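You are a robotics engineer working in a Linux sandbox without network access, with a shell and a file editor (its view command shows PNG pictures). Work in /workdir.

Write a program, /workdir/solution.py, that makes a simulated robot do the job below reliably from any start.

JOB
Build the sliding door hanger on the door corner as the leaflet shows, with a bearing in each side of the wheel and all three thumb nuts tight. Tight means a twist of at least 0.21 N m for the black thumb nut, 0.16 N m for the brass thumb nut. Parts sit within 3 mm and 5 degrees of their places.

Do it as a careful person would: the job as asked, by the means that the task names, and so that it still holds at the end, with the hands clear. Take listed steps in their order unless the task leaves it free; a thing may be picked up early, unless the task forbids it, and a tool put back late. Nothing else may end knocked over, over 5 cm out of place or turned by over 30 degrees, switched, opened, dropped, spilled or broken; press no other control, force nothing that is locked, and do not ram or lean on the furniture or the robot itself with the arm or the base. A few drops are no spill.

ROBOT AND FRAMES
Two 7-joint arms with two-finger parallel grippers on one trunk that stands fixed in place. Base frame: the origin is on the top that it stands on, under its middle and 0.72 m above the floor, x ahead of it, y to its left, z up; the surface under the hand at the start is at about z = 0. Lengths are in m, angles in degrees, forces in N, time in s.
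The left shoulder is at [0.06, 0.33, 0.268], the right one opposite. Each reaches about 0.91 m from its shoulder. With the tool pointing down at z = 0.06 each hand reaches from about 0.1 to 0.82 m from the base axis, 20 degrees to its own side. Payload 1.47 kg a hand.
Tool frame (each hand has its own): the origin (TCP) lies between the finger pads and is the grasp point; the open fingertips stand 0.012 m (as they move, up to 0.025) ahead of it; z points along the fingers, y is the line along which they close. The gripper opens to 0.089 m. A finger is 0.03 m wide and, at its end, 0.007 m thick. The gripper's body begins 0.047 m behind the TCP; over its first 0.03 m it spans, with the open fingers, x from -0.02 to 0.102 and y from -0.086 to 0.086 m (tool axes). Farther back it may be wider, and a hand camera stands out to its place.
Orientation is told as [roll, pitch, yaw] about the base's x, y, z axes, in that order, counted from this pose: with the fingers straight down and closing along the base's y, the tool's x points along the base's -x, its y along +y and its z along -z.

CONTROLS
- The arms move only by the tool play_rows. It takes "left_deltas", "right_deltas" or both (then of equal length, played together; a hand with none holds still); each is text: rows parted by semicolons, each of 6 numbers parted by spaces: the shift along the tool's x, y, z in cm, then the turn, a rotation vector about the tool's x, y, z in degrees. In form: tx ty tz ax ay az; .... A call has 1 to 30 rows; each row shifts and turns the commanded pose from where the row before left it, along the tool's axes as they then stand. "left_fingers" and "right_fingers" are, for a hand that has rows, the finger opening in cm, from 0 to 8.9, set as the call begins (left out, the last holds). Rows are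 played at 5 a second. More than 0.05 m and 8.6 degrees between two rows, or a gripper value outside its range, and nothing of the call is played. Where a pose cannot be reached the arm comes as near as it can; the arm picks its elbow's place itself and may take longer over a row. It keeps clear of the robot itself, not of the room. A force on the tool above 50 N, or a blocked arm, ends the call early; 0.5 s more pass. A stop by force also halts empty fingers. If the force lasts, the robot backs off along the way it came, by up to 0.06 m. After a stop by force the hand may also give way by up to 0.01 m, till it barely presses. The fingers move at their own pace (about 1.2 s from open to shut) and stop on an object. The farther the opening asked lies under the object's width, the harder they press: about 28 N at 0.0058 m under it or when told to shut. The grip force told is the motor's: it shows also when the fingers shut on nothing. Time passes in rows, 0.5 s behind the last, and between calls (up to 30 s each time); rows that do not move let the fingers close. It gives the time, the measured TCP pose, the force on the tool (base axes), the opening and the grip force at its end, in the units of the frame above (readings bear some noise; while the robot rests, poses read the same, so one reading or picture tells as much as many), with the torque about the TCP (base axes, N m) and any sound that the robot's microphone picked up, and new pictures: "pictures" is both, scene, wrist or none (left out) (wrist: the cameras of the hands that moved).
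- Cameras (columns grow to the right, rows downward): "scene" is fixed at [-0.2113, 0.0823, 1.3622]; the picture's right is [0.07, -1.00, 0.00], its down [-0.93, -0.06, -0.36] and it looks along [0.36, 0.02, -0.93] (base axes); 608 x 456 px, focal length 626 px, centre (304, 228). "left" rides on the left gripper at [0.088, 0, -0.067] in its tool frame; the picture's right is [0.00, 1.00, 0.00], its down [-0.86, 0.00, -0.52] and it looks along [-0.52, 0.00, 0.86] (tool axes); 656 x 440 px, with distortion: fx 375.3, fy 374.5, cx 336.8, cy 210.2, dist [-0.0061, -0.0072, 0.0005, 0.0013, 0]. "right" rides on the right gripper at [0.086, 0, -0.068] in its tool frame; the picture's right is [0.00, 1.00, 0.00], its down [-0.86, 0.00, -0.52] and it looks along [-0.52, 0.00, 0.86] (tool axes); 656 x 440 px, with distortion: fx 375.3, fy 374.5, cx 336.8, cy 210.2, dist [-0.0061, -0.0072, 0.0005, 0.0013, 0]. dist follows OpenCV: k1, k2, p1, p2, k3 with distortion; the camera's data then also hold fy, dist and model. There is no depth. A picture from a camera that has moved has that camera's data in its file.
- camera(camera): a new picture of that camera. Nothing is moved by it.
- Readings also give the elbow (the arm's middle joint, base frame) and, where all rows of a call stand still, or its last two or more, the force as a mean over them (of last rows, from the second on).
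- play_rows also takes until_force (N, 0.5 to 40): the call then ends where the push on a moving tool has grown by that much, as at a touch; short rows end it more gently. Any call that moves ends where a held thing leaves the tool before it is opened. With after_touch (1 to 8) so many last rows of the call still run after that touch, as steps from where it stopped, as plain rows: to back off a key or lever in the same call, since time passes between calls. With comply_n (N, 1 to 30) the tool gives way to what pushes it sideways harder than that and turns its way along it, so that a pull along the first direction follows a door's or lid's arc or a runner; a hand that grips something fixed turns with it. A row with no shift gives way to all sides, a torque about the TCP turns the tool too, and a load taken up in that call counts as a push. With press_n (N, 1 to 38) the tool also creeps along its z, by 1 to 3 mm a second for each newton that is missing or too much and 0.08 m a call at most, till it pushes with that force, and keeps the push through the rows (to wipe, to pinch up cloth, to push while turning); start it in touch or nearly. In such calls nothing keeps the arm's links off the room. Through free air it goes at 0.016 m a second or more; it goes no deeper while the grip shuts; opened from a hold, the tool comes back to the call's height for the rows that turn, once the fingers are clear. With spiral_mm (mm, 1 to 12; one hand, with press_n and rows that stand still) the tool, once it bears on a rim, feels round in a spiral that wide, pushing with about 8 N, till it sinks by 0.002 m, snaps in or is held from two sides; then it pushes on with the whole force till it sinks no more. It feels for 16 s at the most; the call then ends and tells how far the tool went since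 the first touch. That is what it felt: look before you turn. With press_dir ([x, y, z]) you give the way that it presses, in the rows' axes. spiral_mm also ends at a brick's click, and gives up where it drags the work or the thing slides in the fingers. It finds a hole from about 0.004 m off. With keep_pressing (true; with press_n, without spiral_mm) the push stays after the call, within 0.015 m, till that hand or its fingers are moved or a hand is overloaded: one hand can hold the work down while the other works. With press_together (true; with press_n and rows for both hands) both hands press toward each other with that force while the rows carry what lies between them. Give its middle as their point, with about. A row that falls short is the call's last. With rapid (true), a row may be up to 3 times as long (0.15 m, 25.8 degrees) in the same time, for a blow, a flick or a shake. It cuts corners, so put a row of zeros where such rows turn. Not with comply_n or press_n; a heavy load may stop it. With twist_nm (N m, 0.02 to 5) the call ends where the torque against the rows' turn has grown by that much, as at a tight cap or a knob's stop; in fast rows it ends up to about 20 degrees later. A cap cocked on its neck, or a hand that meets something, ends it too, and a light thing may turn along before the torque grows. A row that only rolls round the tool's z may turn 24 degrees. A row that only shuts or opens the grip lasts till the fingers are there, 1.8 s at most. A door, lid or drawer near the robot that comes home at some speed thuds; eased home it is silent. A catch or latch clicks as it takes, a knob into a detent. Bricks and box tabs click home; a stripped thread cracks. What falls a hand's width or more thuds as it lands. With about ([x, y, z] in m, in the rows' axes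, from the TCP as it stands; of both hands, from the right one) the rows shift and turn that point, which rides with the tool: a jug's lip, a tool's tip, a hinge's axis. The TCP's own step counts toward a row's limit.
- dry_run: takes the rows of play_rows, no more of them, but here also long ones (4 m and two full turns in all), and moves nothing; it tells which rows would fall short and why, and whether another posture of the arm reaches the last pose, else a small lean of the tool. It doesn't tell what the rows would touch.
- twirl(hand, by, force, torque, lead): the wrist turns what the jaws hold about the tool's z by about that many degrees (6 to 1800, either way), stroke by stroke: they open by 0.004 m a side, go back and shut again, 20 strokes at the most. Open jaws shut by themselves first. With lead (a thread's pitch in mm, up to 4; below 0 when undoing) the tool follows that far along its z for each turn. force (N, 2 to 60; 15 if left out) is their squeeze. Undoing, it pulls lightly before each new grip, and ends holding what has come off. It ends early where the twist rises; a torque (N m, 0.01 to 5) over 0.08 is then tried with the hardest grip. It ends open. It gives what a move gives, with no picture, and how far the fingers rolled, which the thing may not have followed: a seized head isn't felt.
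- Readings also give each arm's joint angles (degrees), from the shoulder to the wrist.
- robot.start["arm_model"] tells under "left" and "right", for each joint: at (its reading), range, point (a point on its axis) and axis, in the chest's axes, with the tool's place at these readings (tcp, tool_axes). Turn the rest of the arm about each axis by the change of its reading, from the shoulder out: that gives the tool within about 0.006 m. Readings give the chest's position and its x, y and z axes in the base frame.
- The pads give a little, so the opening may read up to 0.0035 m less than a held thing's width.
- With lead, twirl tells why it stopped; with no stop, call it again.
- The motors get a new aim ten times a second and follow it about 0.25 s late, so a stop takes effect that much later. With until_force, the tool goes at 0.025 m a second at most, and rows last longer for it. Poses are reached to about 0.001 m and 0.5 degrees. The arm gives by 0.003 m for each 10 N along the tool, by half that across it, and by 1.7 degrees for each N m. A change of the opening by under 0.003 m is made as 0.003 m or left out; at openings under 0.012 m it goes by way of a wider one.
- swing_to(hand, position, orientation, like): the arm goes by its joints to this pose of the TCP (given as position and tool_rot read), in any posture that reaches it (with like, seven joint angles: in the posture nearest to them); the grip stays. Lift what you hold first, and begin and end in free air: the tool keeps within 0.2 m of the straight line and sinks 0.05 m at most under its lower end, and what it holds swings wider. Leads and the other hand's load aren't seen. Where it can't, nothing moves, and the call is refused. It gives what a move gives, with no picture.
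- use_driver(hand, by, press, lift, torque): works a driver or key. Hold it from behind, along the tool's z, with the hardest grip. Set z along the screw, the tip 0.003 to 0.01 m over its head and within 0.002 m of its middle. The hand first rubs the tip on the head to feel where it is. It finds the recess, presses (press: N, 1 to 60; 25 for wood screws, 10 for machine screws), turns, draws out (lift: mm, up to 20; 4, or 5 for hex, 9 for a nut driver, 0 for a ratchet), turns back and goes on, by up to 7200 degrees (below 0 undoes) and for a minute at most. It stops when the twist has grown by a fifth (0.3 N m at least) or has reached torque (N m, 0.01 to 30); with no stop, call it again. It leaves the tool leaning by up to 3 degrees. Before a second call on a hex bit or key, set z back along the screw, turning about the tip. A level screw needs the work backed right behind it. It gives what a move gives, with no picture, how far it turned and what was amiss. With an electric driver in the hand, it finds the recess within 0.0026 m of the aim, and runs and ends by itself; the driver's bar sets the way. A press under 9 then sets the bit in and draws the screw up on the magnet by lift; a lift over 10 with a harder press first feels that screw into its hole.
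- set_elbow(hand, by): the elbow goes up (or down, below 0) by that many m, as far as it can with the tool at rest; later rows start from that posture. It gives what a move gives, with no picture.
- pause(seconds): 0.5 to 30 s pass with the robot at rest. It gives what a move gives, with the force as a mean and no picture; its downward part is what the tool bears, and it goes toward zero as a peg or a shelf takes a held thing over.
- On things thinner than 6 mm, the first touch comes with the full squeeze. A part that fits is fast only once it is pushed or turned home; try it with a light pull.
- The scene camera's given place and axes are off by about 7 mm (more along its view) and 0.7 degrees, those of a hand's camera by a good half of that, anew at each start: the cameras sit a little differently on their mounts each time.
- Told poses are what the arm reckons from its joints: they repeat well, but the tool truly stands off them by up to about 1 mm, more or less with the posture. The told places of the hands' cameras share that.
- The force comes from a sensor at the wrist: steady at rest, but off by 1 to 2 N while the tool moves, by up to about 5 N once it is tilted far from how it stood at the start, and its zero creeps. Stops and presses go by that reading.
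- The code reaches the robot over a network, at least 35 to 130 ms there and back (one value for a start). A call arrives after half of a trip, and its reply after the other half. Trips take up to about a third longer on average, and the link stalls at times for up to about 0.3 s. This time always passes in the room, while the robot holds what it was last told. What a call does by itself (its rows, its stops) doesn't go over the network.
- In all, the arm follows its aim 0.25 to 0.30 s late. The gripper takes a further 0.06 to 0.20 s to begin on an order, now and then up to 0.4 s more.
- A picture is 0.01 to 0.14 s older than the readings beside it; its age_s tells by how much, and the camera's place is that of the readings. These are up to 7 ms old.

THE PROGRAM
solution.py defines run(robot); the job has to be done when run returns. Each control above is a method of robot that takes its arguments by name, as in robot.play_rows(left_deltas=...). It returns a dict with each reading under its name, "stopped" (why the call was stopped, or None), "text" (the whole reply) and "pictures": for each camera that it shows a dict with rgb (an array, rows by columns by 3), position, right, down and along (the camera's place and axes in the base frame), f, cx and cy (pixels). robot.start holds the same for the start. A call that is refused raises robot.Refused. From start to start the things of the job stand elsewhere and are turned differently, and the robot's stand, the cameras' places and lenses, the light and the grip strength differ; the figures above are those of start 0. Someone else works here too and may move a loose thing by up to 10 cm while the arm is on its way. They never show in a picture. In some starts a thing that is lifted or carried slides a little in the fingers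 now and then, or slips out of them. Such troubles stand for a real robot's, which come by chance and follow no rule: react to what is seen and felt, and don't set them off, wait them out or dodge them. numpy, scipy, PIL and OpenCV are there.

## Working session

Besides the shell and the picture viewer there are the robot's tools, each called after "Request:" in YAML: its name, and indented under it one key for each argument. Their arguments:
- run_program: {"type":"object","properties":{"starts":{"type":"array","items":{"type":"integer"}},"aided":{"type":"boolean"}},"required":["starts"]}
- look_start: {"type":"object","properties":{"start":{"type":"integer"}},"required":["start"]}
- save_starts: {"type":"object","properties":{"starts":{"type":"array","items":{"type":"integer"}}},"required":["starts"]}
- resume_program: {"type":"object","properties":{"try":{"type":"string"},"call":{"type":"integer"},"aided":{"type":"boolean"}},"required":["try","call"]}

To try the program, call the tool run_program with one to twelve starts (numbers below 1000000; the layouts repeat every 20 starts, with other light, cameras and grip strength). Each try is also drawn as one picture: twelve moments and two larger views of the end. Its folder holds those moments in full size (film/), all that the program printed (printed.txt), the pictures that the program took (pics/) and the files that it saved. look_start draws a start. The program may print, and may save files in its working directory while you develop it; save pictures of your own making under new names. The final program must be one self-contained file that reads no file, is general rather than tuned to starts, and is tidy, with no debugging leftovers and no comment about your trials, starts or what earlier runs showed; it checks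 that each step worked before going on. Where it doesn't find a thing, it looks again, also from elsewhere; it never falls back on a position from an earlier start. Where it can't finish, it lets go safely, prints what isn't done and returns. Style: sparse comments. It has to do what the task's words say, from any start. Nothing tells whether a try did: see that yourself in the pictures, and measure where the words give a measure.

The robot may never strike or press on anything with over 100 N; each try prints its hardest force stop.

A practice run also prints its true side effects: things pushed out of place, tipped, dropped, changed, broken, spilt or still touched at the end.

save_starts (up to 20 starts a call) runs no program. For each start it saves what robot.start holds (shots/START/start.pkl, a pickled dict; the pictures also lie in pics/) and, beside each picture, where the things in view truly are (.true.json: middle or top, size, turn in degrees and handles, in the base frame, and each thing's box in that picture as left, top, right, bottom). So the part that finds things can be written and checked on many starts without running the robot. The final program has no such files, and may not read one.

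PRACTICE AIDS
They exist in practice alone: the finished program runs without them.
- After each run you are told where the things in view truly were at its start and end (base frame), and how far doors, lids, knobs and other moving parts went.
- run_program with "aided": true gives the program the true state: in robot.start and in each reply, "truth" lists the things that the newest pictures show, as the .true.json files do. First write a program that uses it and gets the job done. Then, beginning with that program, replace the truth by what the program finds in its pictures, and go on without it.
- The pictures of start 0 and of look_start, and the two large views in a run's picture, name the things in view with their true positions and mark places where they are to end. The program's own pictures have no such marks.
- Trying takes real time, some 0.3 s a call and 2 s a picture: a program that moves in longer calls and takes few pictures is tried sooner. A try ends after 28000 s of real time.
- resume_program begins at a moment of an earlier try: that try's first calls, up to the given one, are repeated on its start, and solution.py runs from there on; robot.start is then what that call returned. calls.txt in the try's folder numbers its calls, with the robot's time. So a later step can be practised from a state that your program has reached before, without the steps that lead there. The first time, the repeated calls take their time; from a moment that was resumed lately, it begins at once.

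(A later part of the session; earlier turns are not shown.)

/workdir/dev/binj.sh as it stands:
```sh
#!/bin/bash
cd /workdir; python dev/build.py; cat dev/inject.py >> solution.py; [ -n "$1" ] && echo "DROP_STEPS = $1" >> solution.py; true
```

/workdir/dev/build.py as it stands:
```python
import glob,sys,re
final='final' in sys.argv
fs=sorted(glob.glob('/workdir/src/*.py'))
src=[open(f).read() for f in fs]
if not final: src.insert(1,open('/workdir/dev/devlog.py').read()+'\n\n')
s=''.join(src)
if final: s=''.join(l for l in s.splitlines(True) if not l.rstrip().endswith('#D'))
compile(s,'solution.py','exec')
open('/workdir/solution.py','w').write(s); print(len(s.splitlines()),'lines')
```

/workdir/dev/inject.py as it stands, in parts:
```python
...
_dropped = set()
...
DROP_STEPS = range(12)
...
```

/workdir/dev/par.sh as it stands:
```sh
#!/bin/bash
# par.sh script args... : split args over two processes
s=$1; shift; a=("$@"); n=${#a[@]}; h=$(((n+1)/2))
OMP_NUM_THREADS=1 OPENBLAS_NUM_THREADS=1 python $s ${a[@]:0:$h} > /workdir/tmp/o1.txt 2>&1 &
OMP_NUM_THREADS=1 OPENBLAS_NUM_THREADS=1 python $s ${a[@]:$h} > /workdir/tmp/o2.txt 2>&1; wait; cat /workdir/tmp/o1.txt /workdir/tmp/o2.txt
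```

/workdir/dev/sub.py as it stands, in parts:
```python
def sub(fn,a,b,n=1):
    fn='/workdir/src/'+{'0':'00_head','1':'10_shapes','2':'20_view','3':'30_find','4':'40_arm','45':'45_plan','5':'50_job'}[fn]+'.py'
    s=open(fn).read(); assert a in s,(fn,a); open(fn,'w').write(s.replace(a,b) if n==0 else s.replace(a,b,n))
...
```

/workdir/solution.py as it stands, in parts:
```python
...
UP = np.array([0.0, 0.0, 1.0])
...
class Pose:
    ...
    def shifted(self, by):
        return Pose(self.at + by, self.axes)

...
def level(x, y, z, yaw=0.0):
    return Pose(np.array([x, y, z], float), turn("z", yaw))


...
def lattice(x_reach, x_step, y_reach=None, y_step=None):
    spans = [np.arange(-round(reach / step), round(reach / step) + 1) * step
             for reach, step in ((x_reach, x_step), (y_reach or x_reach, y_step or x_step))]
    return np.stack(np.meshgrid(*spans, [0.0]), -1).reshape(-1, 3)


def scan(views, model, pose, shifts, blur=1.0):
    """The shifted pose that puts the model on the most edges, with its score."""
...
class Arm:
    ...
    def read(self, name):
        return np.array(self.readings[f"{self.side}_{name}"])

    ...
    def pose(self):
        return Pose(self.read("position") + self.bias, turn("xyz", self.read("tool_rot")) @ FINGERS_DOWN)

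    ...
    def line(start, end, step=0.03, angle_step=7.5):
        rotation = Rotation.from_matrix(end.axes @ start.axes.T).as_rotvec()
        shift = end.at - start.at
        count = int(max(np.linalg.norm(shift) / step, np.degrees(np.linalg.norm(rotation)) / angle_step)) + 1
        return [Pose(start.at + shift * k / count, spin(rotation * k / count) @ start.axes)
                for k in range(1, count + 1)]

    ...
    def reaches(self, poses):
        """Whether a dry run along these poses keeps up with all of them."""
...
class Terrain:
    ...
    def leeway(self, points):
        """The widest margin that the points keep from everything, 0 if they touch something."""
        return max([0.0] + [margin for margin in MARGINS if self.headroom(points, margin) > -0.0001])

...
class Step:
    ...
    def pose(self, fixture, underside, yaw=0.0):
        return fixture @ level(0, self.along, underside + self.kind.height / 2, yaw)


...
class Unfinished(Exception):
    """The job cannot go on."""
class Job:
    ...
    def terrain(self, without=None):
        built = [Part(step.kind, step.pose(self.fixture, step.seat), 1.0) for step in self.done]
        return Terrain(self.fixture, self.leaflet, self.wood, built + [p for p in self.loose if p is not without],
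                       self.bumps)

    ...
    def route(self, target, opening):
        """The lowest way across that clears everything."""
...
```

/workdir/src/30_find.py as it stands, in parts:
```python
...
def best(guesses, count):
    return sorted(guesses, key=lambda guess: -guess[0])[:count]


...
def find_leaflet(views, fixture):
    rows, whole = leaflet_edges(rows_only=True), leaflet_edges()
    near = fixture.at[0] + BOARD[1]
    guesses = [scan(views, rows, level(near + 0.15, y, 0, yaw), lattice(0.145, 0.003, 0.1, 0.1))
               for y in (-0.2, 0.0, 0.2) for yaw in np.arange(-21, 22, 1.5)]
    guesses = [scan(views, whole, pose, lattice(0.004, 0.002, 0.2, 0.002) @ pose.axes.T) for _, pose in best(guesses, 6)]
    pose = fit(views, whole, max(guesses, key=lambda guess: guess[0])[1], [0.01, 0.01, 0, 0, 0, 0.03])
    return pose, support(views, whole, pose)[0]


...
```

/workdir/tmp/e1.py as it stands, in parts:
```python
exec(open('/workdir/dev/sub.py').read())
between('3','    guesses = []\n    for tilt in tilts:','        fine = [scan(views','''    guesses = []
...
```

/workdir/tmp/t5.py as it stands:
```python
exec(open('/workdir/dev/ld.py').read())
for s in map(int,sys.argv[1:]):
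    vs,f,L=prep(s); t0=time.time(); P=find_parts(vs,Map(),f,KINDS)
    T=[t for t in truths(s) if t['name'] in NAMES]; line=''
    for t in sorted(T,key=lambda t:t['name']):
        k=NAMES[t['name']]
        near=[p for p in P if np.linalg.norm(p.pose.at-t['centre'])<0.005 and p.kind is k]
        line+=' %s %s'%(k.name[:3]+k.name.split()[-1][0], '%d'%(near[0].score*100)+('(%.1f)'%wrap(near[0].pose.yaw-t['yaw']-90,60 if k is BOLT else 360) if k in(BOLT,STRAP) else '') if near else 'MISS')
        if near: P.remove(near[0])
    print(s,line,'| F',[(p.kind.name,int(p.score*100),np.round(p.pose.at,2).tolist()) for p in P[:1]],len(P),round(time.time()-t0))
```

```bash
cd /workdir; sed -n 331,660p src/50_job.py
```

```text
                self.loose.remove(part)
                if arm.feel(pose.shifted(UP * (part.floor - top)), 3) and leeway(arm.pose.shifted(UP * 0.002)):
                    self.last_place = part.pose.at + arm.slide(slide)
                return True
        return False

    def strain(self, arm, pose):
        reach, *_, wrist = arm.polar(pose)
        crowding = max(0, 0.26 - arm.from_other_shoulder(pose)) + 2 * max(0, 0.17 - arm.wrist_distance(pose))
        return 12 * ((wrist - 180) / 150) ** 2 + 100 * max(0, reach - 0.5) + 600 * crowding + 4 * (arm is not self.arm)

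    def pick(self, part, step):
        kind, grasp = part.kind, self.choose_grasp(part, step)
        bite = fitting_bite(part, grasp.lean, step.bite)
        arm, first_yaw, top = self.arm, part.pose.yaw, 2 * (part.pose.at[2] - part.floor) - bite

        def aim(back):
            follow = wrap(part.pose.yaw - first_yaw) if kind is STRAP else 0.0
            return grasp_pose(part, replace(grasp, yaw=grasp.yaw + follow), bite) @ level(0, 0, -back)
        self.travel(aim(0.09), grasp.opening)
        self.confirm(part)
        arm.move(aim(top + 0.025))
        self.confirm(part)
        arm.move(aim(top + 0.006), 0.004)
        self.last_place = part.pose.at
        self.loose.remove(part)
        on_floor, free_torque = abs(bite) < 0.0005, arm.read("torque")
        if arm.feel(arm.steer(aim(-0.003 * on_floor), [0, 0, 0.022]), 4, 0.001 if on_floor else 0.0015):
            if arm.pose.at[2] > aim(0).at[2] + 0.003:
                side = -np.sign((arm.read("torque") - free_torque) @ arm.pose.axes[:, 0])
                DEV.log("met", (arm.read("torque") - free_torque) @ arm.pose.axes, side)  #D
                self.bumps.append(arm.pose([0, side * (arm.opening / 2 + 0.007), tip_length(arm.opening)]))
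                raise Setback("the fingers met something on their way down")
            arm.move(arm.pose.shifted(UP * (0.0006 if on_floor else 0.0015)))
        arm.set_fingers(2 * kind.radius - 0.008)
        if not arm.holds(kind):
            raise Setback("the fingers did not close on it")
        self.held = Part(kind, squared(kind, arm.pose.inverse() @ part.pose), part.score)
        lifted = arm.pose.shifted(UP * 0.008)
        arm.follow(arm.line(arm.pose, lifted, 0.003) + arm.line(lifted, lifted @ level(0, 0, -0.05), 0.015))
        self.check_grip()

    def check_grip(self):
        """Measure how the part now sits between the fingers."""
        arm, kind = self.arm, self.held.kind
        if not arm.holds(kind):
            raise Setback("it slipped from the fingers")
        view = arm.look()
        view.fixture = None
        seen = in_hand(view, self.held)
        DEV.fit("held", view, Part(kind, view.tool @ seen.pose, seen.score), Part(kind, view.tool @ self.held.pose, 0))  #D
        self.held = seen

    @property
    def underside(self):
        return (self.arm.pose @ self.held.pose).at[2] - self.held.kind.height / 2

    def release(self):
        arm = self.arm
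        arm.set_fingers(arm.opening + 0.010)
        self.held = None
        arm.follow(arm.line(arm.pose, arm.pose @ level(0, 0, -0.075), 0.015))

    def resting_poses(self, lean):
        """Poses in which the leaning hand lowers what it holds onto a free spot, the handiest first."""
        arm, body = self.arm, self.body(self.arm.opening)
        spots = [spot for spot in self.terrain().free_spots(0.05)
                 if 0.26 < arm.polar(hand_pose(spot, 0))[0] < 0.48 and arm.from_other_shoulder(level(*spot)) > 0.26]
        spots.sort(key=lambda spot: np.linalg.norm(spot - arm.pose.at))
        poses = []
        for yaw in range(0, 360, 20):
            hand = hand_pose((0, 0, 0), yaw, lean)
            offset = np.r_[hand(self.held.pose.at)[:2], hand(body)[:, 2].min()]
            poses += [hand.shifted(spot - offset) for spot in spots[:160:2]]
        poses = [pose for pose in poses if arm.may_reach(pose) and arm.may_reach(pose @ level(0, 0, -0.14))]

        def cost(pose):
            """A part that stays tipped is easiest to take again with its top pointing away from the shoulder."""
            outward = turn("z", arm.polar(pose)[1])[:, 0] @ pose.axes @ self.held.pose.axes[:, 2]
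            return self.strain(arm, pose) + 30 * np.linalg.norm(pose.at - arm.pose.at) - 20 * outward * (lean < 45)
        return sorted(poses, key=cost)

    def set_down(self):
        """Stand the held part on a free spot, or let it tip flat there, so that it can be taken squarely."""
        arm, kind, terrain = self.arm, self.held.kind, self.terrain()
        lean, tilt_left = righting(kind, self.held.pose.axes[:, 2])
        body = self.body(arm.opening + 0.01)
        for pose in self.resting_poses(lean):
            above = pose.shifted(UP * 0.012)
            if (terrain.leeway(pose.shifted(UP * 0.003)(body)) >= 0.016
                    and arm.reaches(self.route(above, arm.opening) + [pose] + arm.line(pose, pose @ level(0, 0, -0.1)))):
                break
        else:
            raise Unfinished(f"there is no free spot for the {kind.name}")
        self.travel(above)
        arm.feel(pose.shifted(UP * -0.008), 3)
        rest = arm.pose @ self.held.pose
        self.release()
        self.last_place = rest.at
        if tilt_left < 5 and kind is not STRAP:
            self.last_place = None
            self.loose.append(Part(kind, level(*rest.at[:2], kind.height / 2, rest.yaw), 1.0))

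    # -- Building

    def mounting_yaw(self, step):
        """The part's turn at its place that suits the hand best."""
        arm, terrain, options = self.arm, self.terrain(), []
        hand = hand_points(arm.opening + 0.01, arm.opening)
        for yaw in step.yaws:
            pose = step.pose(arm.fixture, step.entry, yaw) @ self.held.pose.inverse()
            if arm.may_reach(pose) and terrain.leeway(pose(hand[hand[:, 2] < -0.03])):
                options.append((abs(wrap(pose.yaw - arm.fixture.yaw - 180)) / 15 + self.strain(arm, pose), yaw))
        if not options:
            raise Setback("the hand cannot bring it to its place this way round")
        return min(options)[1]

    def mount(self, step):
        """Bring the held part onto its post, or into its pocket, and down to its seat."""
        arm, yaw, aside = self.arm, self.mounting_yaw(step), np.zeros(3)

        def aim(underside, fine=True):
            target = step.pose(arm.fixture, underside, yaw).shifted(aside) @ self.held.pose.inverse()
            return arm.steer(target, self.held.pose([0, 0, -step.kind.height / 2])) if fine else target

        def is_in():
            return self.underside < step.entry - (0.002 if step.tight else 0.003)
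        self.travel(aim(step.entry + 0.015, fine=False))
        free_force, self.at_post = arm.read("force"), True
        for number, peck in enumerate(PECKS[:5] if step.kind is BOLT else PECKS):
            if number % 9 == 0:
                arm.rise(aim(step.entry + 0.013).at[2])
                self.check_grip()
                if not step.accepts(self.held):
                    raise Setback("it has turned in the fingers")
            arm.rise(aim(step.entry + 0.003).at[2])
            aside = turn("z", arm.pose.yaw) @ peck
            arm.move(aim(step.entry + 0.003), 0.001)
            for force in (3, 5):
                if not is_in():
                    arm.feel(aim(step.entry - 0.007), force, 0.0008)
                    DEV.log("entry", step.kind.name, number, "under", self.underside - step.entry, "off", (arm.pose.at - aim(0).at)[:2])  #D
            if not is_in() and (step.kind is BOLT or number % 18 == 17):
                self.feel_for_hole(8, 3, free_force)
                DEV.log("spiral", step.kind.name, "under", self.underside - step.entry, "off", (arm.pose.at - aim(0).at)[:2])  #D
            if is_in():
                break
        else:
            raise Setback("it does not go in")
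        self.last_place = step.pose(arm.fixture, 0).at
        if step.tight:
            self.tighten(step)
        else:
            self.lower(step, aim, free_force)
        self.release()

    def feel_for_hole(self, force, width_mm, free_force):
        arm = self.arm
        stopped = arm.play([arm.pose] * 2, press_n=force, spiral_mm=width_mm, press_dir=list(-arm.pose.axes[2]))
        if stopped and "left the tool" in stopped:
            raise Setback(stopped)
        arm.ease(free_force)

    def lower(self, step, aim, free_force):
        arm = self.arm

        def goal():
            fingertips = arm.pose.at[2] - tip_length(arm.opening)
            return max(step.seat, step.ledge - (fingertips - self.underside))

        def is_down():
            return self.underside < goal() + 0.0018
        if self.underside > goal() + 0.014:
            arm.feel(aim(goal() + 0.01), 5, 0.003)
        for force in (4, 7, 10, 14):
            if self.underside > goal() + 0.0008:
                arm.feel(aim(goal() - 0.001 - 0.0004 * force), force)
            DEV.log("lower", step.kind.name, "short", self.underside - goal(), "off", (arm.pose.at - aim(0).at)[:2])  #D
            if force > 4 and not is_down():
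                self.check_grip()
            if force > 4 and not is_down():
                self.feel_for_hole(force + 2, 1.5, free_force)
            if is_down():
                return arm.ease(free_force)
        raise Setback("it sticks above its seat")

    def over_post(self, step, fingertips, yaw):
        post = min(POSTS, key=lambda along: abs(along - step.along))
        return hand_pose(self.arm.fixture([0, post, fingertips + tip_length(2 * step.kind.radius)]), yaw)

    def tighten(self, step):
        """Run the nut down in short bouts, setting the hand back on it between them, until it proves tight."""
        arm, self.held, reserve = self.arm, None, 0.10
        for bout in range(1, 10):
            stopped = arm.command("twirl", hand=arm.side, by=800, lead=step.pitch_mm, torque=0.08)
            DEV.log("twirl", step.kind.name, "off", arm.pose.at - self.over_post(step, step.seat + step.bite, 0).at, stopped)  #D
            if stopped and "twist" not in stopped:
                raise Setback(stopped)
            if stopped:
                arm.roll_to(230)
            to_go = 0 if stopped else max(0.0, 0.007 - 0.0022 * step.pitch_mm * bout)
            arm.move(self.over_post(step, step.seat + step.bite + to_go, arm.pose.yaw), 0.001)
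            if stopped and self.withstands(step.kind, step.tight + reserve):
                return
            reserve = max(0.025, reserve - 0.025 * bool(stopped))
        raise Setback("it does not get tight")

    def withstands(self, kind, torque):
        """Turn the nut on with the hardest grip; tells whether the twist rose to this torque.

        The jaws shut within the same call, so that the twist is counted from nought.
        """
        arm, opening = self.arm, self.arm.opening
        stopped = arm.play([arm.pose @ level(0, 0, 0, 2.5 * max(0, row - 4)) for row in range(30)], 0, twist_nm=torque)
        on_nut = arm.holds(kind)
        DEV.log("twist", kind.name, torque, on_nut, arm.polar(arm.pose)[5], stopped)  #D
        arm.set_fingers(opening)
        return bool(on_nut and stopped and "torque" in stopped)

    def mend(self, step):
        """Press down a part that was left short of its seat, or go on tightening a nut."""
        arm, kind, self.at_post = self.arm, step.kind, False
        if kind is BOLT:
            return
        opening, height = (2 * kind.radius + 0.014, step.bite + 0.003) if step.tight else (0.014, kind.height - 0.001)
        self.travel(self.over_post(step, POST_TOP + 0.045, 180), opening)
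        goal, free_force = self.over_post(step, step.seat + height, 180), arm.read("force")
        for force in (5, 7, 9, 11):
            if arm.pose.at[2] > goal.at[2] + 0.003 and arm.feel(goal, force, 0.002) and force == 7:
                self.feel_for_hole(force, 3, free_force)
        if step.tight:
            arm.set_fingers(2 * kind.radius - 0.008)
            if not arm.holds(kind):
                raise Setback("it is not on its post")
            self.tighten(step)
        self.release()

    def shows(self, view, step):
        expected = step.pose(self.arm.fixture, step.seat)
        seen = on_post(view, step.kind, expected)
        DEV.fit("seated", view, seen, Part(step.kind, expected, 0))  #D
        return abs(seen.pose.at[2] - expected.at[2]) < 0.0025 and seen.score > (0.3 if step.seat > DOOR_TOP else 0.42)

    def is_seated(self, step):
        """Look whether the part sits at its place, from other sides too if need be, and whether the axle stands."""
        arm, axle_stands = self.arm, step not in STEPS[1:5]
        for side in (None, 180, 240, 130):
            if side:
                self.travel(hand_pose(arm.fixture([0, step.along, 0.135]), side), 0.06)
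            view = arm.look()
            axle_stands = (axle_stands or stands_upright(view, STEPS[0].pose(arm.fixture, POCKET_FLOOR))
                           or self.shows(view, self.done[-1]))
            if axle_stands and self.shows(view, step):
                return True
        if not axle_stands:
            self.done, self.undone, self.last_place = [], self.done, self.fixture.at
            raise Setback("the axle bolt has been knocked over")
        return False

    def back_off(self):
        """Lift clear after a setback, and put down whatever is still held."""
        arm = self.arm
        if self.held is not None and not arm.holds(self.held.kind):
            self.last_place, self.held = arm.pose.at * [1, 1, 0], None
            self.at_post = np.linalg.norm(self.last_place - self.fixture([0, STEPS[len(self.done)].along, 0])) < 0.05
        if self.held is None and arm.read("finger_force") > 8 and arm.opening > 0.003:
            arm.set_fingers(arm.opening + 0.012)
        with suppress(Setback):
            arm.rise(0.135)
        if self.held is not None:
            self.set_down()
            self.at_post = False
        if arm.is_contorted:
            self.park()

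    def attempt(self, step):
        """One try at a step; a part that cannot go on as it is held is set down by the next try."""
        self.back_off()
        if self.at_post:
            self.mend(step)
        else:
            part = self.locate(step.kind)
            self.pick(part, next(later for later in STEPS[len(self.done):] if later.kind is part.kind))
            if part.kind is not step.kind or not step.accepts(self.held):
                return
            self.mount(step)
        if not self.is_seated(step):
            raise Setback("it is not seen at its place")
        self.done.append(step)
        self.loose = [part for part in self.loose if part.kind in self.to_fit]
        self.last_place, self.at_post = None, len(self.done) < len(self.undone)
        DEV.done(self, step)  #D

    def assemble(self):
        tries = dict.fromkeys(STEPS, 0)
        while len(self.done) < len(STEPS):
            step = STEPS[len(self.done)]
            tries[step] += 1
            if tries[step] > TRIES:
                raise Unfinished(f"the {step.kind.name} could not be fitted")
            try:
                self.attempt(step)
            except Setback as setback:
                print(f"{step.kind.name}: {setback}")
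                DEV.log("SETBACK", step.kind.name, setback)  #D

    def withdraw(self):
        """Leave both hands empty and clear of the work."""
        try:
            if self.wood is not None:
                self.back_off()
                self.travel(self.arm.parking, 0.089)
        except (Setback, Unfinished) as trouble:
            print(f"The hand could not be parked: {trouble}")

    def build(self):
        try:
            self.survey()
            self.assemble()
            print("The hanger is built and its three thumb nuts are tight.")
        except (Setback, Unfinished) as trouble:
            print(f"Stopped: {trouble}. Not fitted: {', '.join(kind.name for kind in self.to_fit)}.")
        self.withdraw()


def run(robot):
    robot = DEV.wrap(robot)  #D
    Job(robot).build()
```

```bash
cd /workdir; (time dev/par.sh tmp/t5.py $(seq 100 119)) 2>&1 | cut -c1-200 | tail -50
```

```text
100  axlb 69(3.6) beab 72 beab 71 blan 74 blan 52 blaw 67 blaw 65 bran 75 braw 72 whew 74 strs 74(0.3) spas 78 | F [] 0 14
101  axlb 71(-4.6) beab 76 beab 78 blan 75 blan 71 blaw 68 blaw 63 bran 71 braw 69 whew 69 strs 59(-0.4) spas 76 | F [] 0 14
102  axlb 63(0.7) beab 79 beab 76 blan MISS blan 74 blaw 69 blaw 71 bran 74 braw 80 whew 70 strs 63(0.3) spas 73 | F [] 0 15
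103  axlb 63(-1.3) beab 52 beab 67 blan 84 blan 61 blaw 68 blaw 67 bran 82 braw 72 whew 63 strs 53(-0.3) spas 71 | F [('axle bolt', 33, [-0.04, 0.35, 0.04])] 1 14
104  axlb 66(0.5) beab 67 beab 76 blan 73 blan 76 blaw 58 blaw 63 bran 77 braw 68 whew 73 strs 74(-0.1) spas 80 | F [] 0 14
105  axlb 66(0.2) beab 66 beab 70 blan 76 blan 70 blaw 72 blaw 66 bran 74 braw 81 whew 63 strs 60(-0.1) spas 74 | F [] 0 14
106  axlb 61(2.0) beab 72 beab 72 blan 77 blan 81 blaw 69 blaw 66 bran 79 braw 68 whew 69 strs 71(-0.2) spas 71 | F [] 0 15
107  axlb 59(0.6) beab 66 beab 66 blan 75 blan 78 blaw 64 blaw 64 bran 81 braw 69 whew 64 strs 73(0.4) spas 63 | F [] 0 14
108  axlb 68(0.2) beab 76 beab 74 blan 77 blan 73 blaw 66 blaw 68 bran 78 braw 70 whew 70 strs 67(0.3) spas 83 | F [] 0 13
109  axlb 72(7.7) beab 77 beab 75 blan 81 blan 80 blaw 70 blaw 67 bran 76 braw 73 whew 77 strs 77(-0.4) spas 76 | F [] 0 15
110  axlb 53(3.5) beab 76 beab 72 blan 72 blan 67 blaw 67 blaw 65 bran 80 braw 80 whew 76 strs 70(0.5) spas 78 | F [] 0 14
111  axlb 66(0.3) beab 79 beab 77 blan 73 blan 80 blaw 70 blaw 60 bran 74 braw 68 whew 75 strs 70(0.1) spas 68 | F [] 0 15
112  axlb 69(1.2) beab 75 beab 75 blan 77 blan 69 blaw 65 blaw 67 bran 67 braw 73 whew 69 strs 55(-0.4) spas 78 | F [] 0 16
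113  axlb 68(0.7) beab 77 beab 71 blan 73 blan 66 blaw 71 blaw 67 bran 71 braw 71 whew 73 strs 58(0.4) spas 82 | F [] 0 14
114  axlb 55(0.1) beab 77 beab 72 blan 79 blan 80 blaw 66 blaw 63 bran 59 braw 69 whew 68 strs 49(1.0) spas 81 | F [] 0 15
115  axlb 73(1.1) beab 75 beab 80 blan 83 blan 77 blaw 66 blaw 69 bran 85 braw 71 whew 69 strs 69(0.4) spas 83 | F [] 0 15
116  axlb 67(0.5) beab 78 beab 79 blan 80 blan 81 blaw 69 blaw 62 bran 79 braw 71 whew 74 strs 73(0.5) spas 81 | F [] 0 15
117  axlb 63(-1.3) beab 68 beab 74 blan 76 blan 77 blaw 67 blaw 65 bran 79 braw 74 whew 72 strs 76(0.2) spas 69 | F [] 0 13
118  axlb 66(-0.2) beab 80 beab 69 blan 64 blan 59 blaw 71 blaw 64 bran 66 braw 83 whew 58 strs 68(-0.1) spas 66 | F [] 0 14
119  axlb 64(0.6) beab 75 beab 78 blan 73 blan 71 blaw 69 blaw 67 bran 59 braw 70 whew 62 strs 68(0.4) spas 81 | F [] 0 14

real	2m26.988s
user	4m45.135s
sys	0m3.771s
```

```bash
cd /workdir; python dev/build.py final; awk 'length>120{print FILENAME": "FNR": "length}' solution.py; cat dev/inject.py; cat tmp/g2.py | head -30; python -m pyflakes solution.py 2>&1 | head
```

```text
1752 lines
solution.py: 499: 121
solution.py: 1524: 121

# practice harness: let go of each part once on its way
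_mount = Job.mount
_dropped = set()
_rng = None
DROP_STEPS = range(12)
def _mount_with_drop(self, step):
    global _rng
    if _rng is None: _rng = np.random.default_rng(int(abs(self.fixture.at[1]) * 1e7))
    n = len(self.done)
    if n in DROP_STEPS and n not in _dropped:
        _dropped.add(n)
        arm = self.arm
        target = step.pose(arm.fixture, step.entry + 0.015, self.mounting_yaw(step)) @ self.held.pose.inverse()
        route = self.route(target, arm.opening)
        start = arm.pose.at
        far = [p for p in route if np.linalg.norm((p.at - start)[:2]) > 0.01]
        k = len(route) - len(far) + _rng.integers(0, len(far))
        arm.follow(route[:k + 1])
        wild = _rng.random() < 0.5 and np.linalg.norm((arm.pose.at - target.at)[:2]) > 0.06
        a, b = (_rng.uniform(-25, 25), _rng.uniform(-25, 40)) if wild else _rng.uniform(-5, 5, 2)
        if step.kind is STRAP: b /= 3
        p = arm.pose.shifted(UP * 0.02 * wild) @ Pose(np.zeros(3), turn("xy", (a, b)))
        here = arm.pose
        arm.play(arm.line(arm.pose, p))
        arm.play([arm.pose] * 3, arm.opening + 0.02)
        arm.play(arm.line(arm.pose, here))
        DEV.log("INJECT", step.kind.name, arm.pose.at, self.fixture.inverse()(arm.pose.at)[:2], round(a), round(b))
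        raise Setback("let go for practice")
    _mount(self, step)
Job.mount = _mount_with_drop


def _short_tighten(self, step):
    self.held = None
    self.arm.command("twirl", hand=self.arm.side, by=360, lead=step.pitch_mm, torque=0.08)
    self.short = True
Job.tighten = _short_tighten
_is_seated = Job.is_seated
def _seated(self, step):
    short, self.short = getattr(self, "short", False), False
    return short or _is_seated(self, step)
Job.is_seated = _seated
WALL_LIMIT = 4200
exec(open('/workdir/dev/off.py').read())
for run,st,call,kind in (('035_start203',2,346,WHEEL),('035_start218',6,426,BRASS_WASHER)):
    job=offjob(run,st); job.loose=[p for p in job.loose if p.kind is not kind]; restock(job,run,call)
    print([(p.kind.name,np.round(p.pose.at,3),round(p.score,2)) for p in job.loose])
    p=job.known(kind)[0]; G=sorted(job.grasps(p,STEPS[st]),key=lambda g:g[0]); print(p.floor,len(G),[(round(c),a.side,g) for c,a,g in G[:3]])
python3.13: No module named pyflakes
```

```bash
cd /workdir; sed -n '499p;1524p' solution.py; cat dev/sub.py; python - <<'E'
exec(open('/workdir/dev/sub.py').read())
sub('3','''    guesses = [scan(views, whole, pose, lattice(0.004, 0.002, 0.2, 0.002) @ pose.axes.T) for _, pose in best(guesses, 6)]
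''','''    sideways = lattice(0.004, 0.002, 0.2, 0.002)
    guesses = [scan(views, whole, pose, sideways @ pose.axes.T) for _, pose in best(guesses, 6)]
''')
sub('5','''            above = pose.shifted(UP * 0.012)
            if (terrain.leeway(pose.shifted(UP * 0.003)(body)) >= 0.016
                    and arm.reaches(self.route(above, arm.opening) + [pose] + arm.line(pose, pose @ level(0, 0, -0.1)))):
''','''            above, way_back = pose.shifted(UP * 0.012), arm.line(pose, pose @ level(0, 0, -0.1))
            if (terrain.leeway(pose.shifted(UP * 0.003)(body)) >= 0.016
                    and arm.reaches(self.route(above, arm.opening) + [pose] + way_back)):
''')
E
python - <<'E'
s=open('/workdir/dev/inject.py').read()
s=s.replace("_dropped = set()","_dropped = {}\nDROPS = 1\nLAST_STEP = 99")
s=s.replace("if n in DROP_STEPS and n not in _dropped:\n        _dropped.add(n)","if n > LAST_STEP: raise Unfinished('practice ends here')\n    if n in DROP_STEPS and _dropped.get(n, 0) < DROPS:\n        _dropped[n] = _dropped.get(n, 0) + 1")
open('/workdir/dev/inject.py','w').write(s)
E
dev/binj.sh "range(0,1)"; echo "DROPS = 3; LAST_STEP = 0" >> solution.py; tail -5 solution.py; python tmp/g2.py
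```

```text
    guesses = [scan(views, whole, pose, lattice(0.004, 0.002, 0.2, 0.002) @ pose.axes.T) for _, pose in best(guesses, 6)]
                    and arm.reaches(self.route(above, arm.opening) + [pose] + arm.line(pose, pose @ level(0, 0, -0.1)))):
def sub(fn,a,b,n=1):
    fn='/workdir/src/'+{'0':'00_head','1':'10_shapes','2':'20_view','3':'30_find','4':'40_arm','45':'45_plan','5':'50_job'}[fn]+'.py'
    s=open(fn).read(); assert a in s,(fn,a); open(fn,'w').write(s.replace(a,b) if n==0 else s.replace(a,b,n))
def between(fn,a,b,new):
    fn='/workdir/src/'+{'0':'00_head','1':'10_shapes','2':'20_view','3':'30_find','4':'40_arm','45':'45_plan','5':'50_job'}[fn]+'.py'
    s=open(fn).read(); i=s.index(a); j=s.index(b,i+1); open(fn,'w').write(s[:i]+new+s[j:])
1829 lines
    return short or _is_seated(self, step)
Job.is_seated = _seated
WALL_LIMIT = 4200
DROP_STEPS = range(0,1)
DROPS = 3; LAST_STEP = 0
[('black thumb nut', array([0.18, 0.28, 0.01]), np.float64(0.84)), ('spacer', array([ 0.4 , -0.41,  0.01]), np.float64(0.83)), ('brass thumb nut', array([0.36, 0.46, 0.01]), np.float64(0.8)), ('black thumb nut', array([0.6 , 0.23, 0.01]), np.float64(0.73)), ('black washer', array([0.36, 0.37, 0.02]), np.float64(0.73)), ('brass washer', array([0.37, 0.25, 0.02]), np.float64(0.73)), ('black washer', array([0.36, 0.31, 0.02]), np.float64(0.71)), ('strap', array([ 0.27, -0.06,  0.02]), np.float64(0.69)), ('wheel', array([ 0.29, -0.17,  0.03]), np.float64(0.65))]
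0.022861023470023244 983 [(8, 'right', Grasp(yaw=215, lean=0, shift=0.0, opening=0.07200000000000001)), (8, 'right', Grasp(yaw=220, lean=0, shift=0.0, opening=0.07200000000000001)), (8, 'right', Grasp(yaw=210, lean=0, shift=0.0, opening=0.07200000000000001))]
[('brass washer', array([ 0.36, -0.17,  0.06]), np.float64(0.8)), ('black thumb nut', array([0.53, 0.17, 0.01]), np.float64(0.69)), ('black washer', array([0.26, 0.26, 0.02]), np.float64(0.69)), ('black washer', array([0.28, 0.2 , 0.02]), np.float64(0.67)), ('brass thumb nut', array([0.4 , 0.07, 0.01]), np.float64(0.64)), ('black thumb nut', array([0.3 , 0.31, 0.02]), np.float64(0.6))]
0.057999999999999996 1035 [(8, 'right', Grasp(yaw=210, lean=0, shift=0.0, opening=0.0437)), (8, 'right', Grasp(yaw=205, lean=0, shift=0.0, opening=0.0437)), (8, 'right', Grasp(yaw=215, lean=0, shift=0.0, opening=0.0437))]
```

Request:
run_program:
  starts: [241,243,245,246,250,251,253,256]

```text
start 241: the program ran to its end; ended at 1525 s after 692 calls; force stops 0; side effects: none; picture: runs/039_start241/film.png
truly, at the start (base frame, m): axle bolt middle [0.193, -0.139, 0.03], turned 144.0 degrees; ball bearing middle [0.374, -0.34, 0.004], turned -151.0 degrees; ball bearing middle [0.337, -0.24, 0.004], turned -112.0 degrees; grooved wheel middle [0.473, -0.254, 0.011], turned -102.0 degrees; steel spacer middle [0.405, -0.252, 0.005], turned 67.0 degrees; hanger strap middle [0.217, 0.048, 0.021], turned -94.0 degrees; black washer middle [0.36, 0.39, 0.024], turned -90.0 degrees; black washer middle [0.36, 0.33, 0.024], turned -90.0 degrees; brass washer middle [0.36, 0.27, 0.024], turned -90.0 degrees; black thumb nut middle [0.228, 0.348, 0.006], turned 165.0 degrees; black thumb nut middle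 [0.554, 0.413, 0.006], turned 154.0 degrees; brass thumb nut middle [0.294, 0.19, 0.006], turned -159.0 degrees; washer board middle [0.4, 0.33, 0.014], turned -90.0 degrees; leaflet middle [0.673, 0.104, 0.133], turned -93.0 degrees; strap rest middle [0.217, 0.047, 0.009], turned -94.0 degrees
truly, at the end (base frame, m): axle bolt middle [0.28, -0.099, 0.007], turned -52.0 degrees; ball bearing middle [0.374, -0.34, 0.004], turned -151.0 degrees; ball bearing middle [0.337, -0.24, 0.004], turned -112.0 degrees; grooved wheel middle [0.473, -0.254, 0.011], turned -102.0 degrees; steel spacer middle [0.405, -0.252, 0.005], turned 67.0 degrees; hanger strap middle [0.217, 0.048, 0.021], turned -94.0 degrees; black washer middle [0.36, 0.39, 0.024], turned -90.0 degrees; black washer middle [0.36, 0.33, 0.024], turned -90.0 degrees; brass washer middle [0.36, 0.27, 0.024], turned -90.0 degrees; black thumb nut middle [0.228, 0.348, 0.006], turned 165.0 degrees; black thumb nut middle [0.554, 0.413, 0.006], turned 154.0 degrees; brass thumb nut middle [0.294, 0.19, 0.006], turned -159.0 degrees; washer board middle [0.4, 0.33, 0.014], turned -90.0 degrees; tape measure middle [0.73, 0.5, 0.033], turned -101.0 degrees

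start 243: the program ran to its end; ended at 740 s after 366 calls; force stops 0; side effects: none; picture: runs/039_start243/film.png
truly, at the start (base frame, m): axle bolt middle [0.335, -0.267, 0.03], turned 98.0 degrees; ball bearing middle [0.137, -0.007, 0.004], turned -78.0 degrees; ball bearing middle [0.491, -0.248, 0.004], turned -68.0 degrees; grooved wheel middle [0.158, -0.166, 0.011], turned 92.0 degrees; steel spacer middle [0.399, -0.414, 0.005], turned 89.0 degrees; hanger strap middle [0.271, -0.064, 0.021], turned -81.0 degrees; black washer middle [0.356, 0.369, 0.024], turned -85.0 degrees; black washer middle [0.361, 0.309, 0.024], turned -85.0 degrees; brass washer middle [0.366, 0.25, 0.024], turned -85.0 degrees; black thumb nut middle [0.18, 0.284, 0.006], turned -131.0 degrees; black thumb nut middle [0.596, 0.229, 0.006], turned 142.0 degrees; brass thumb nut middle [0.365, 0.46, 0.006], turned 43.0 degrees; strap rest middle [0.271, -0.065, 0.009], turned -81.0 degrees; washer board middle [0.401, 0.313, 0.014], turned -85.0 degrees; leaflet middle [0.679, -0.083, 0.133], turned -101.0 degrees
truly, at the end (base frame, m): axle bolt middle [0.4, -0.075, 0.044], turned 92.0 degrees; ball bearing middle [0.118, 0.012, 0.004], turned -98.0 degrees; ball bearing middle [0.441, -0.261, 0.004], turned -173.0 degrees; grooved wheel middle [0.158, -0.166, 0.011], turned 92.0 degrees; steel spacer middle [0.399, -0.414, 0.005], turned 89.0 degrees; hanger strap middle [0.193, 0.028, 0.015], turned -143.0 degrees; black washer middle [0.356, 0.369, 0.024], turned -85.0 degrees; black washer middle [0.361, 0.309, 0.024], turned -85.0 degrees; brass washer middle [0.366, 0.25, 0.024], turned -85.0 degrees; black thumb nut middle [0.18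, 0.284, 0.006], turned -131.0 degrees; black thumb nut middle [0.596, 0.229, 0.006], turned 142.0 degrees; brass thumb nut middle [0.365, 0.46, 0.006], turned 43.0 degrees; washer board middle [0.401, 0.313, 0.014], turned -85.0 degrees; louver slat middle [0.43, -0.935, 0.031], turned -90.0 degrees

start 245: the program ran to its end; ended at 727 s after 351 calls; force stops 0; side effects: none; picture: runs/039_start245/film.png
truly, at the start (base frame, m): axle bolt middle [0.252, -0.309, 0.03], turned -132.0 degrees; ball bearing middle [0.492, -0.422, 0.004], turned -16.0 degrees; ball bearing middle [0.352, -0.566, 0.004], turned -123.0 degrees; grooved wheel middle [0.531, -0.287, 0.011], turned 33.0 degrees; steel spacer middle [0.394, -0.293, 0.005], turned 62.0 degrees; hanger strap middle [0.231, -0.055, 0.021], turned -97.0 degrees; black washer middle [0.377, 0.287, 0.024], turned -87.0 degrees; black washer middle [0.379, 0.227, 0.024], turned -87.0 degrees; brass washer middle [0.382, 0.167, 0.024], turned -87.0 degrees; black thumb nut middle [0.3, 0.263, 0.006], turned -98.0 degrees; black thumb nut middle [0.563, 0.095, 0.006], turned 49.0 degrees; brass thumb nut middle [0.41, 0.405, 0.006], turned -23.0 degrees; washer board middle [0.419, 0.228, 0.014], turned -87.0 degrees; strap rest middle [0.231, -0.056, 0.009], turned -97.0 degrees; leaflet middle [0.703, -0.038, 0.133], turned -87.0 degrees
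truly, at the end (base frame, m): axle bolt middle [0.4, -0.175, 0.044], turned -150.0 degrees; ball bearing middle [0.481, -0.42, 0.004], turned -26.0 degrees; ball bearing middle [0.352, -0.566, 0.004], turned -123.0 degrees; grooved wheel middle [0.531, -0.287, 0.011], turned 33.0 degrees; steel spacer middle [0.394, -0.293, 0.005], turned 62.0 degrees; hanger strap middle [0.231, -0.055, 0.021], turned -97.0 degrees; black washer middle [0.377, 0.287, 0.024], turned -87.0 degrees; black washer middle [0.379, 0.227, 0.024], turned -87.0 degrees; brass washer middle [0.382, 0.167, 0.024], turned -87.0 degrees; black thumb nut middle [0.3, 0.263, 0.006], turned -98.0 degrees; black thumb nut middle [0.563, 0.095, 0.006], turned 49.0 degrees; brass thumb nut middle [0.41, 0.405, 0.006], turned -23.0 degrees; washer board middle [0.419, 0.228, 0.014], turned -87.0 degrees; tape measure middle [0.73, 0.4, 0.033], turned -101.0 degrees; spring clamp middle [0.752, -0.538, 0.012], turned -83.0 degrees

start 246: the program ran to its end; ended at 1889 s after 865 calls; force stops 0; side effects: none; picture: runs/039_start246/film.png
truly, at the start (base frame, m): axle bolt middle [0.357, -0.344, 0.03], turned 40.0 degrees; ball bearing middle [0.412, -0.347, 0.004], turned 128.0 degrees; ball bearing middle [0.278, -0.302, 0.004], turned -120.0 degrees; grooved wheel middle [0.356, -0.278, 0.011], turned 179.0 degrees; steel spacer middle [0.463, -0.379, 0.005], turned 73.0 degrees; hanger strap middle [0.164, -0.066, 0.021], turned -67.0 degrees; black washer middle [0.243, 0.378, 0.024], turned -107.0 degrees; black washer middle [0.226, 0.32, 0.024], turned -107.0 degrees; brass washer middle [0.208, 0.263, 0.024], turned -107.0 degrees; black thumb nut middle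 [0.185, 0.164, 0.006], turned -67.0 degrees; black thumb nut middle [0.529, 0.279, 0.006], turned 111.0 degrees; brass thumb nut middle [0.386, 0.167, 0.006], turned -106.0 degrees; leaflet middle [0.653, -0.122, 0.133], turned -93.0 degrees; washer board middle [0.264, 0.309, 0.014], turned -107.0 degrees; strap rest middle [0.165, -0.067, 0.009], turned -67.0 degrees
truly, at the end (base frame, m): axle bolt middle [0.46, -0.26, 0.007], turned -92.0 degrees; ball bearing middle [0.413, -0.343, 0.004], turned 129.0 degrees; ball bearing middle [0.278, -0.302, 0.004], turned -120.0 degrees; grooved wheel middle [0.356, -0.277, 0.011], turned 179.0 degrees; steel spacer middle [0.463, -0.379, 0.005], turned 73.0 degrees; hanger strap middle [0.164, -0.066, 0.021], turned -67.0 degrees; black washer middle [0.243, 0.378, 0.024], turned -107.0 degrees; black washer middle [0.226, 0.32, 0.024], turned -107.0 degrees; brass washer middle [0.208, 0.263, 0.024], turned -107.0 degrees; black thumb nut middle [0.185, 0.164, 0.006], turned -67.0 degrees; black thumb nut middle [0.529, 0.279, 0.006], turned 111.0 degrees; brass thumb nut middle [0.386, 0.167, 0.006], turned -106.0 degrees; washer board middle [0.264, 0.309, 0.014], turned -107.0 degrees; tape measure middle [0.68, 0.45, 0.033], turned -101.0 degrees; spring clamp middle [0.702, -0.488, 0.012], turned -83.0 degrees

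start 250: the program ran to its end; ended at 726 s after 355 calls; force stops 0; side effects: none; picture: runs/039_start250/film.png
truly, at the start (base frame, m): axle bolt middle [0.491, -0.027, 0.03], turned 66.0 degrees; ball bearing middle [0.418, -0.338, 0.004], turned -121.0 degrees; ball bearing middle [0.13, -0.406, 0.004], turned 33.0 degrees; grooved wheel middle [0.302, -0.383, 0.011], turned -90.0 degrees; steel spacer middle [0.327, -0.55, 0.005], turned -32.0 degrees; hanger strap middle [0.203, -0.192, 0.021], turned -86.0 degrees; black washer middle [0.307, 0.255, 0.024], turned -89.0 degrees; black washer middle [0.308, 0.195, 0.024], turned -89.0 degrees; brass washer middle [0.309, 0.135, 0.024], turned -89.0 degrees; black thumb nut middle [0.553, 0.193, 0.006], turned 50.0 degrees; black thumb nut middle [0.189, 0.069, 0.006], turned -123.0 degrees; brass thumb nut middle [0.367, 0.206, 0.018], turned -125.0 degrees; washer board middle [0.348, 0.196, 0.014], turned -89.0 degrees; leaflet middle [0.64, -0.067, 0.133], turned -96.0 degrees; strap rest middle [0.203, -0.192, 0.009], turned -86.0 degrees; tape measure middle [0.68, 0.35, 0.033], turned -101.0 degrees
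truly, at the end (base frame, m): axle bolt middle [0.35, -0.225, 0.044], turned -29.0 degrees; ball bearing middle [0.421, -0.339, 0.004], turned -120.0 degrees; ball bearing middle [0.13, -0.406, 0.004], turned 33.0 degrees; grooved wheel middle [0.302, -0.383, 0.011], turned -90.0 degrees; steel spacer middle [0.327, -0.55, 0.005], turned -32.0 degrees; hanger strap middle [0.203, -0.192, 0.021], turned -86.0 degrees; black washer middle [0.307, 0.255, 0.024], turned -89.0 degrees; black washer middle [0.308, 0.195, 0.024], turned -89.0 degrees; brass washer middle [0.309, 0.135, 0.024], turned -89.0 degrees; black thumb nut middle [0.553, 0.193, 0.006], turned 50.0 degrees; black thumb nut middle [0.189, 0.069, 0.006], turned -123.0 degrees; brass thumb nut middle [0.367, 0.206, 0.018], turned -125.0 degrees; spring clamp middle [0.702, -0.588, 0.012], turned -83.0 degrees; tape measure middle [0.68, 0.35, 0.033], turned -101.0 degrees; washer board middle [0.348, 0.196, 0.014], turned -89.0 degrees

start 251: the program ran to its end; ended at 764 s after 374 calls; force stops 0; side effects: none; picture: runs/039_start251/film.png
truly, at the start (base frame, m): axle bolt middle [0.344, -0.276, 0.03], turned -129.0 degrees; ball bearing middle [0.291, -0.191, 0.004], turned 175.0 degrees; ball bearing middle [0.314, -0.327, 0.004], turned -118.0 degrees; grooved wheel middle [0.411, -0.269, 0.011], turned -102.0 degrees; steel spacer middle [0.139, -0.16, 0.005], turned 156.0 degrees; hanger strap middle [0.196, 0.125, 0.021], turned -81.0 degrees; black washer middle [0.315, 0.389, 0.024], turned -91.0 degrees; black washer middle [0.314, 0.329, 0.024], turned -91.0 degrees; brass washer middle [0.313, 0.269, 0.024], turned -91.0 degrees; black thumb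 nut middle [0.48, 0.392, 0.006], turned 103.0 degrees; black thumb nut middle [0.232, 0.385, 0.006], turned -32.0 degrees; brass thumb nut middle [0.363, 0.295, 0.018], turned -80.0 degrees; leaflet middle [0.638, 0.147, 0.133], turned -95.0 degrees; washer board middle [0.354, 0.328, 0.014], turned -91.0 degrees; strap rest middle [0.196, 0.124, 0.009], turned -81.0 degrees
truly, at the end (base frame, m): axle bolt middle [0.35, -0.075, 0.044], turned -29.0 degrees; ball bearing middle [0.3, -0.199, 0.004], turned 165.0 degrees; ball bearing middle [0.314, -0.327, 0.004], turned -118.0 degrees; grooved wheel middle [0.411, -0.269, 0.011], turned -102.0 degrees; steel spacer middle [0.139, -0.16, 0.005], turned 156.0 degrees; hanger strap middle [0.196, 0.125, 0.021], turned -81.0 degrees; black washer middle [0.315, 0.389, 0.024], turned -91.0 degrees; black washer middle [0.314, 0.329, 0.024], turned -91.0 degrees; brass washer middle [0.313, 0.269, 0.024], turned -91.0 degrees; black thumb nut middle [0.48, 0.392, 0.006], turned 103.0 degrees; black thumb nut middle [0.232, 0.385, 0.006], turned -32.0 degrees; brass thumb nut middle [0.363, 0.295, 0.018], turned -80.0 degrees; washer board middle [0.354, 0.328, 0.014], turned -91.0 degrees; tape measure middle [0.68, 0.5, 0.033], turned -101.0 degrees; spring clamp middle [0.702, -0.438, 0.012], turned -83.0 degrees

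start 253: the program ran to its end; ended at 941 s after 447 calls; force stops 0; side effects: none; picture: runs/039_start253/film.png
truly, at the start (base frame, m): axle bolt middle [0.21, -0.277, 0.03], turned -120.0 degrees; ball bearing middle [0.292, -0.44, 0.004], turned -48.0 degrees; ball bearing middle [0.473, -0.232, 0.004], turned 165.0 degrees; grooved wheel middle [0.388, -0.296, 0.011], turned -7.0 degrees; steel spacer middle [0.297, -0.302, 0.005], turned -111.0 degrees; hanger strap middle [0.219, -0.068, 0.021], turned -93.0 degrees; black washer middle [0.293, 0.357, 0.024], turned -93.0 degrees; black washer middle [0.29, 0.298, 0.024], turned -93.0 degrees; brass washer middle [0.287, 0.238, 0.024], turned -93.0 degrees; black thumb nut middle [0.485, 0.313, 0.006], turned -81.0 degrees; black thumb nut middle [0.176, 0.17, 0.006], turned -63.0 degrees; brass thumb nut middle [0.154, 0.236, 0.006], turned 133.0 degrees; leaflet middle [0.625, 0.037, 0.133], turned -86.0 degrees; washer board middle [0.33, 0.296, 0.014], turned -93.0 degrees; strap rest middle [0.219, -0.068, 0.009], turned -93.0 degrees
truly, at the end (base frame, m): axle bolt middle [0.35, -0.125, 0.044], turned 31.0 degrees; ball bearing middle [0.292, -0.44, 0.004], turned -48.0 degrees; ball bearing middle [0.481, -0.261, 0.004], turned 175.0 degrees; grooved wheel middle [0.388, -0.296, 0.011], turned -7.0 degrees; steel spacer middle [0.297, -0.302, 0.005], turned -111.0 degrees; hanger strap middle [0.219, -0.068, 0.021], turned -93.0 degrees; black washer middle [0.293, 0.357, 0.024], turned -93.0 degrees; black washer middle [0.29, 0.298, 0.024], turned -93.0 degrees; brass washer middle [0.287, 0.238, 0.024], turned -93.0 degrees; black thumb nut middle [0.485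, 0.313, 0.006], turned -81.0 degrees; black thumb nut middle [0.176, 0.17, 0.006], turned -63.0 degrees; brass thumb nut middle [0.154, 0.236, 0.006], turned 133.0 degrees; washer board middle [0.33, 0.296, 0.014], turned -93.0 degrees; tape measure middle [0.68, 0.45, 0.033], turned -101.0 degrees; spring clamp middle [0.702, -0.489, 0.012], turned -83.0 degrees

start 256: the program ran to its end; ended at 1281 s after 610 calls; force stops 0; side effects: none; picture: runs/039_start256/film.png
truly, at the start (base frame, m): axle bolt middle [0.308, -0.229, 0.03], turned -73.0 degrees; ball bearing middle [0.203, -0.223, 0.004], turned 2.0 degrees; ball bearing middle [0.227, -0.325, 0.004], turned 83.0 degrees; grooved wheel middle [0.364, -0.306, 0.011], turned -104.0 degrees; steel spacer middle [0.402, -0.453, 0.005], turned 81.0 degrees; hanger strap middle [0.136, -0.001, 0.021], turned -90.0 degrees; black washer middle [0.286, 0.345, 0.024], turned -93.0 degrees; black washer middle [0.283, 0.285, 0.024], turned -93.0 degrees; brass washer middle [0.28, 0.225, 0.024], turned -93.0 degrees; black thumb nut middle [0.192, 0.19, 0.006], turned 7.0 degrees; black thumb nut middle [0.506, 0.268, 0.006], turned 150.0 degrees; brass thumb nut middle [0.342, 0.334, 0.018], turned 69.0 degrees; washer board middle [0.323, 0.283, 0.014], turned -93.0 degrees; leaflet middle [0.622, -0.082, 0.133], turned -89.0 degrees; strap rest middle [0.136, -0.001, 0.009], turned -90.0 degrees; tape measure middle [0.63, 0.45, 0.033], turned -101.0 degrees
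truly, at the end (base frame, m): axle bolt middle [0.441, -0.281, 0.007], turned 93.0 degrees; ball bearing middle [0.203, -0.223, 0.004], turned 2.0 degrees; ball bearing middle [0.227, -0.325, 0.004], turned 83.0 degrees; grooved wheel middle [0.364, -0.306, 0.011], turned -104.0 degrees; steel spacer middle [0.402, -0.453, 0.005], turned 81.0 degrees; hanger strap middle [0.139, -0.002, 0.021], turned -88.0 degrees; black washer middle [0.286, 0.345, 0.024], turned -93.0 degrees; black washer middle [0.283, 0.285, 0.024], turned -93.0 degrees; brass washer middle [0.28, 0.225, 0.024], turned -93.0 degrees; black thumb nut middle [0.192, 0.19, 0.006], turned 7.0 degrees; black thumb nut middle [0.506, 0.268, 0.006], turned 150.0 degrees; brass thumb nut middle [0.342, 0.334, 0.018], turned 69.0 degrees; tape measure middle [0.63, 0.45, 0.033], turned -101.0 degrees; spring clamp middle [0.652, -0.489, 0.012], turned -83.0 degrees; washer board middle [0.323, 0.283, 0.014], turned -93.0 degrees
```

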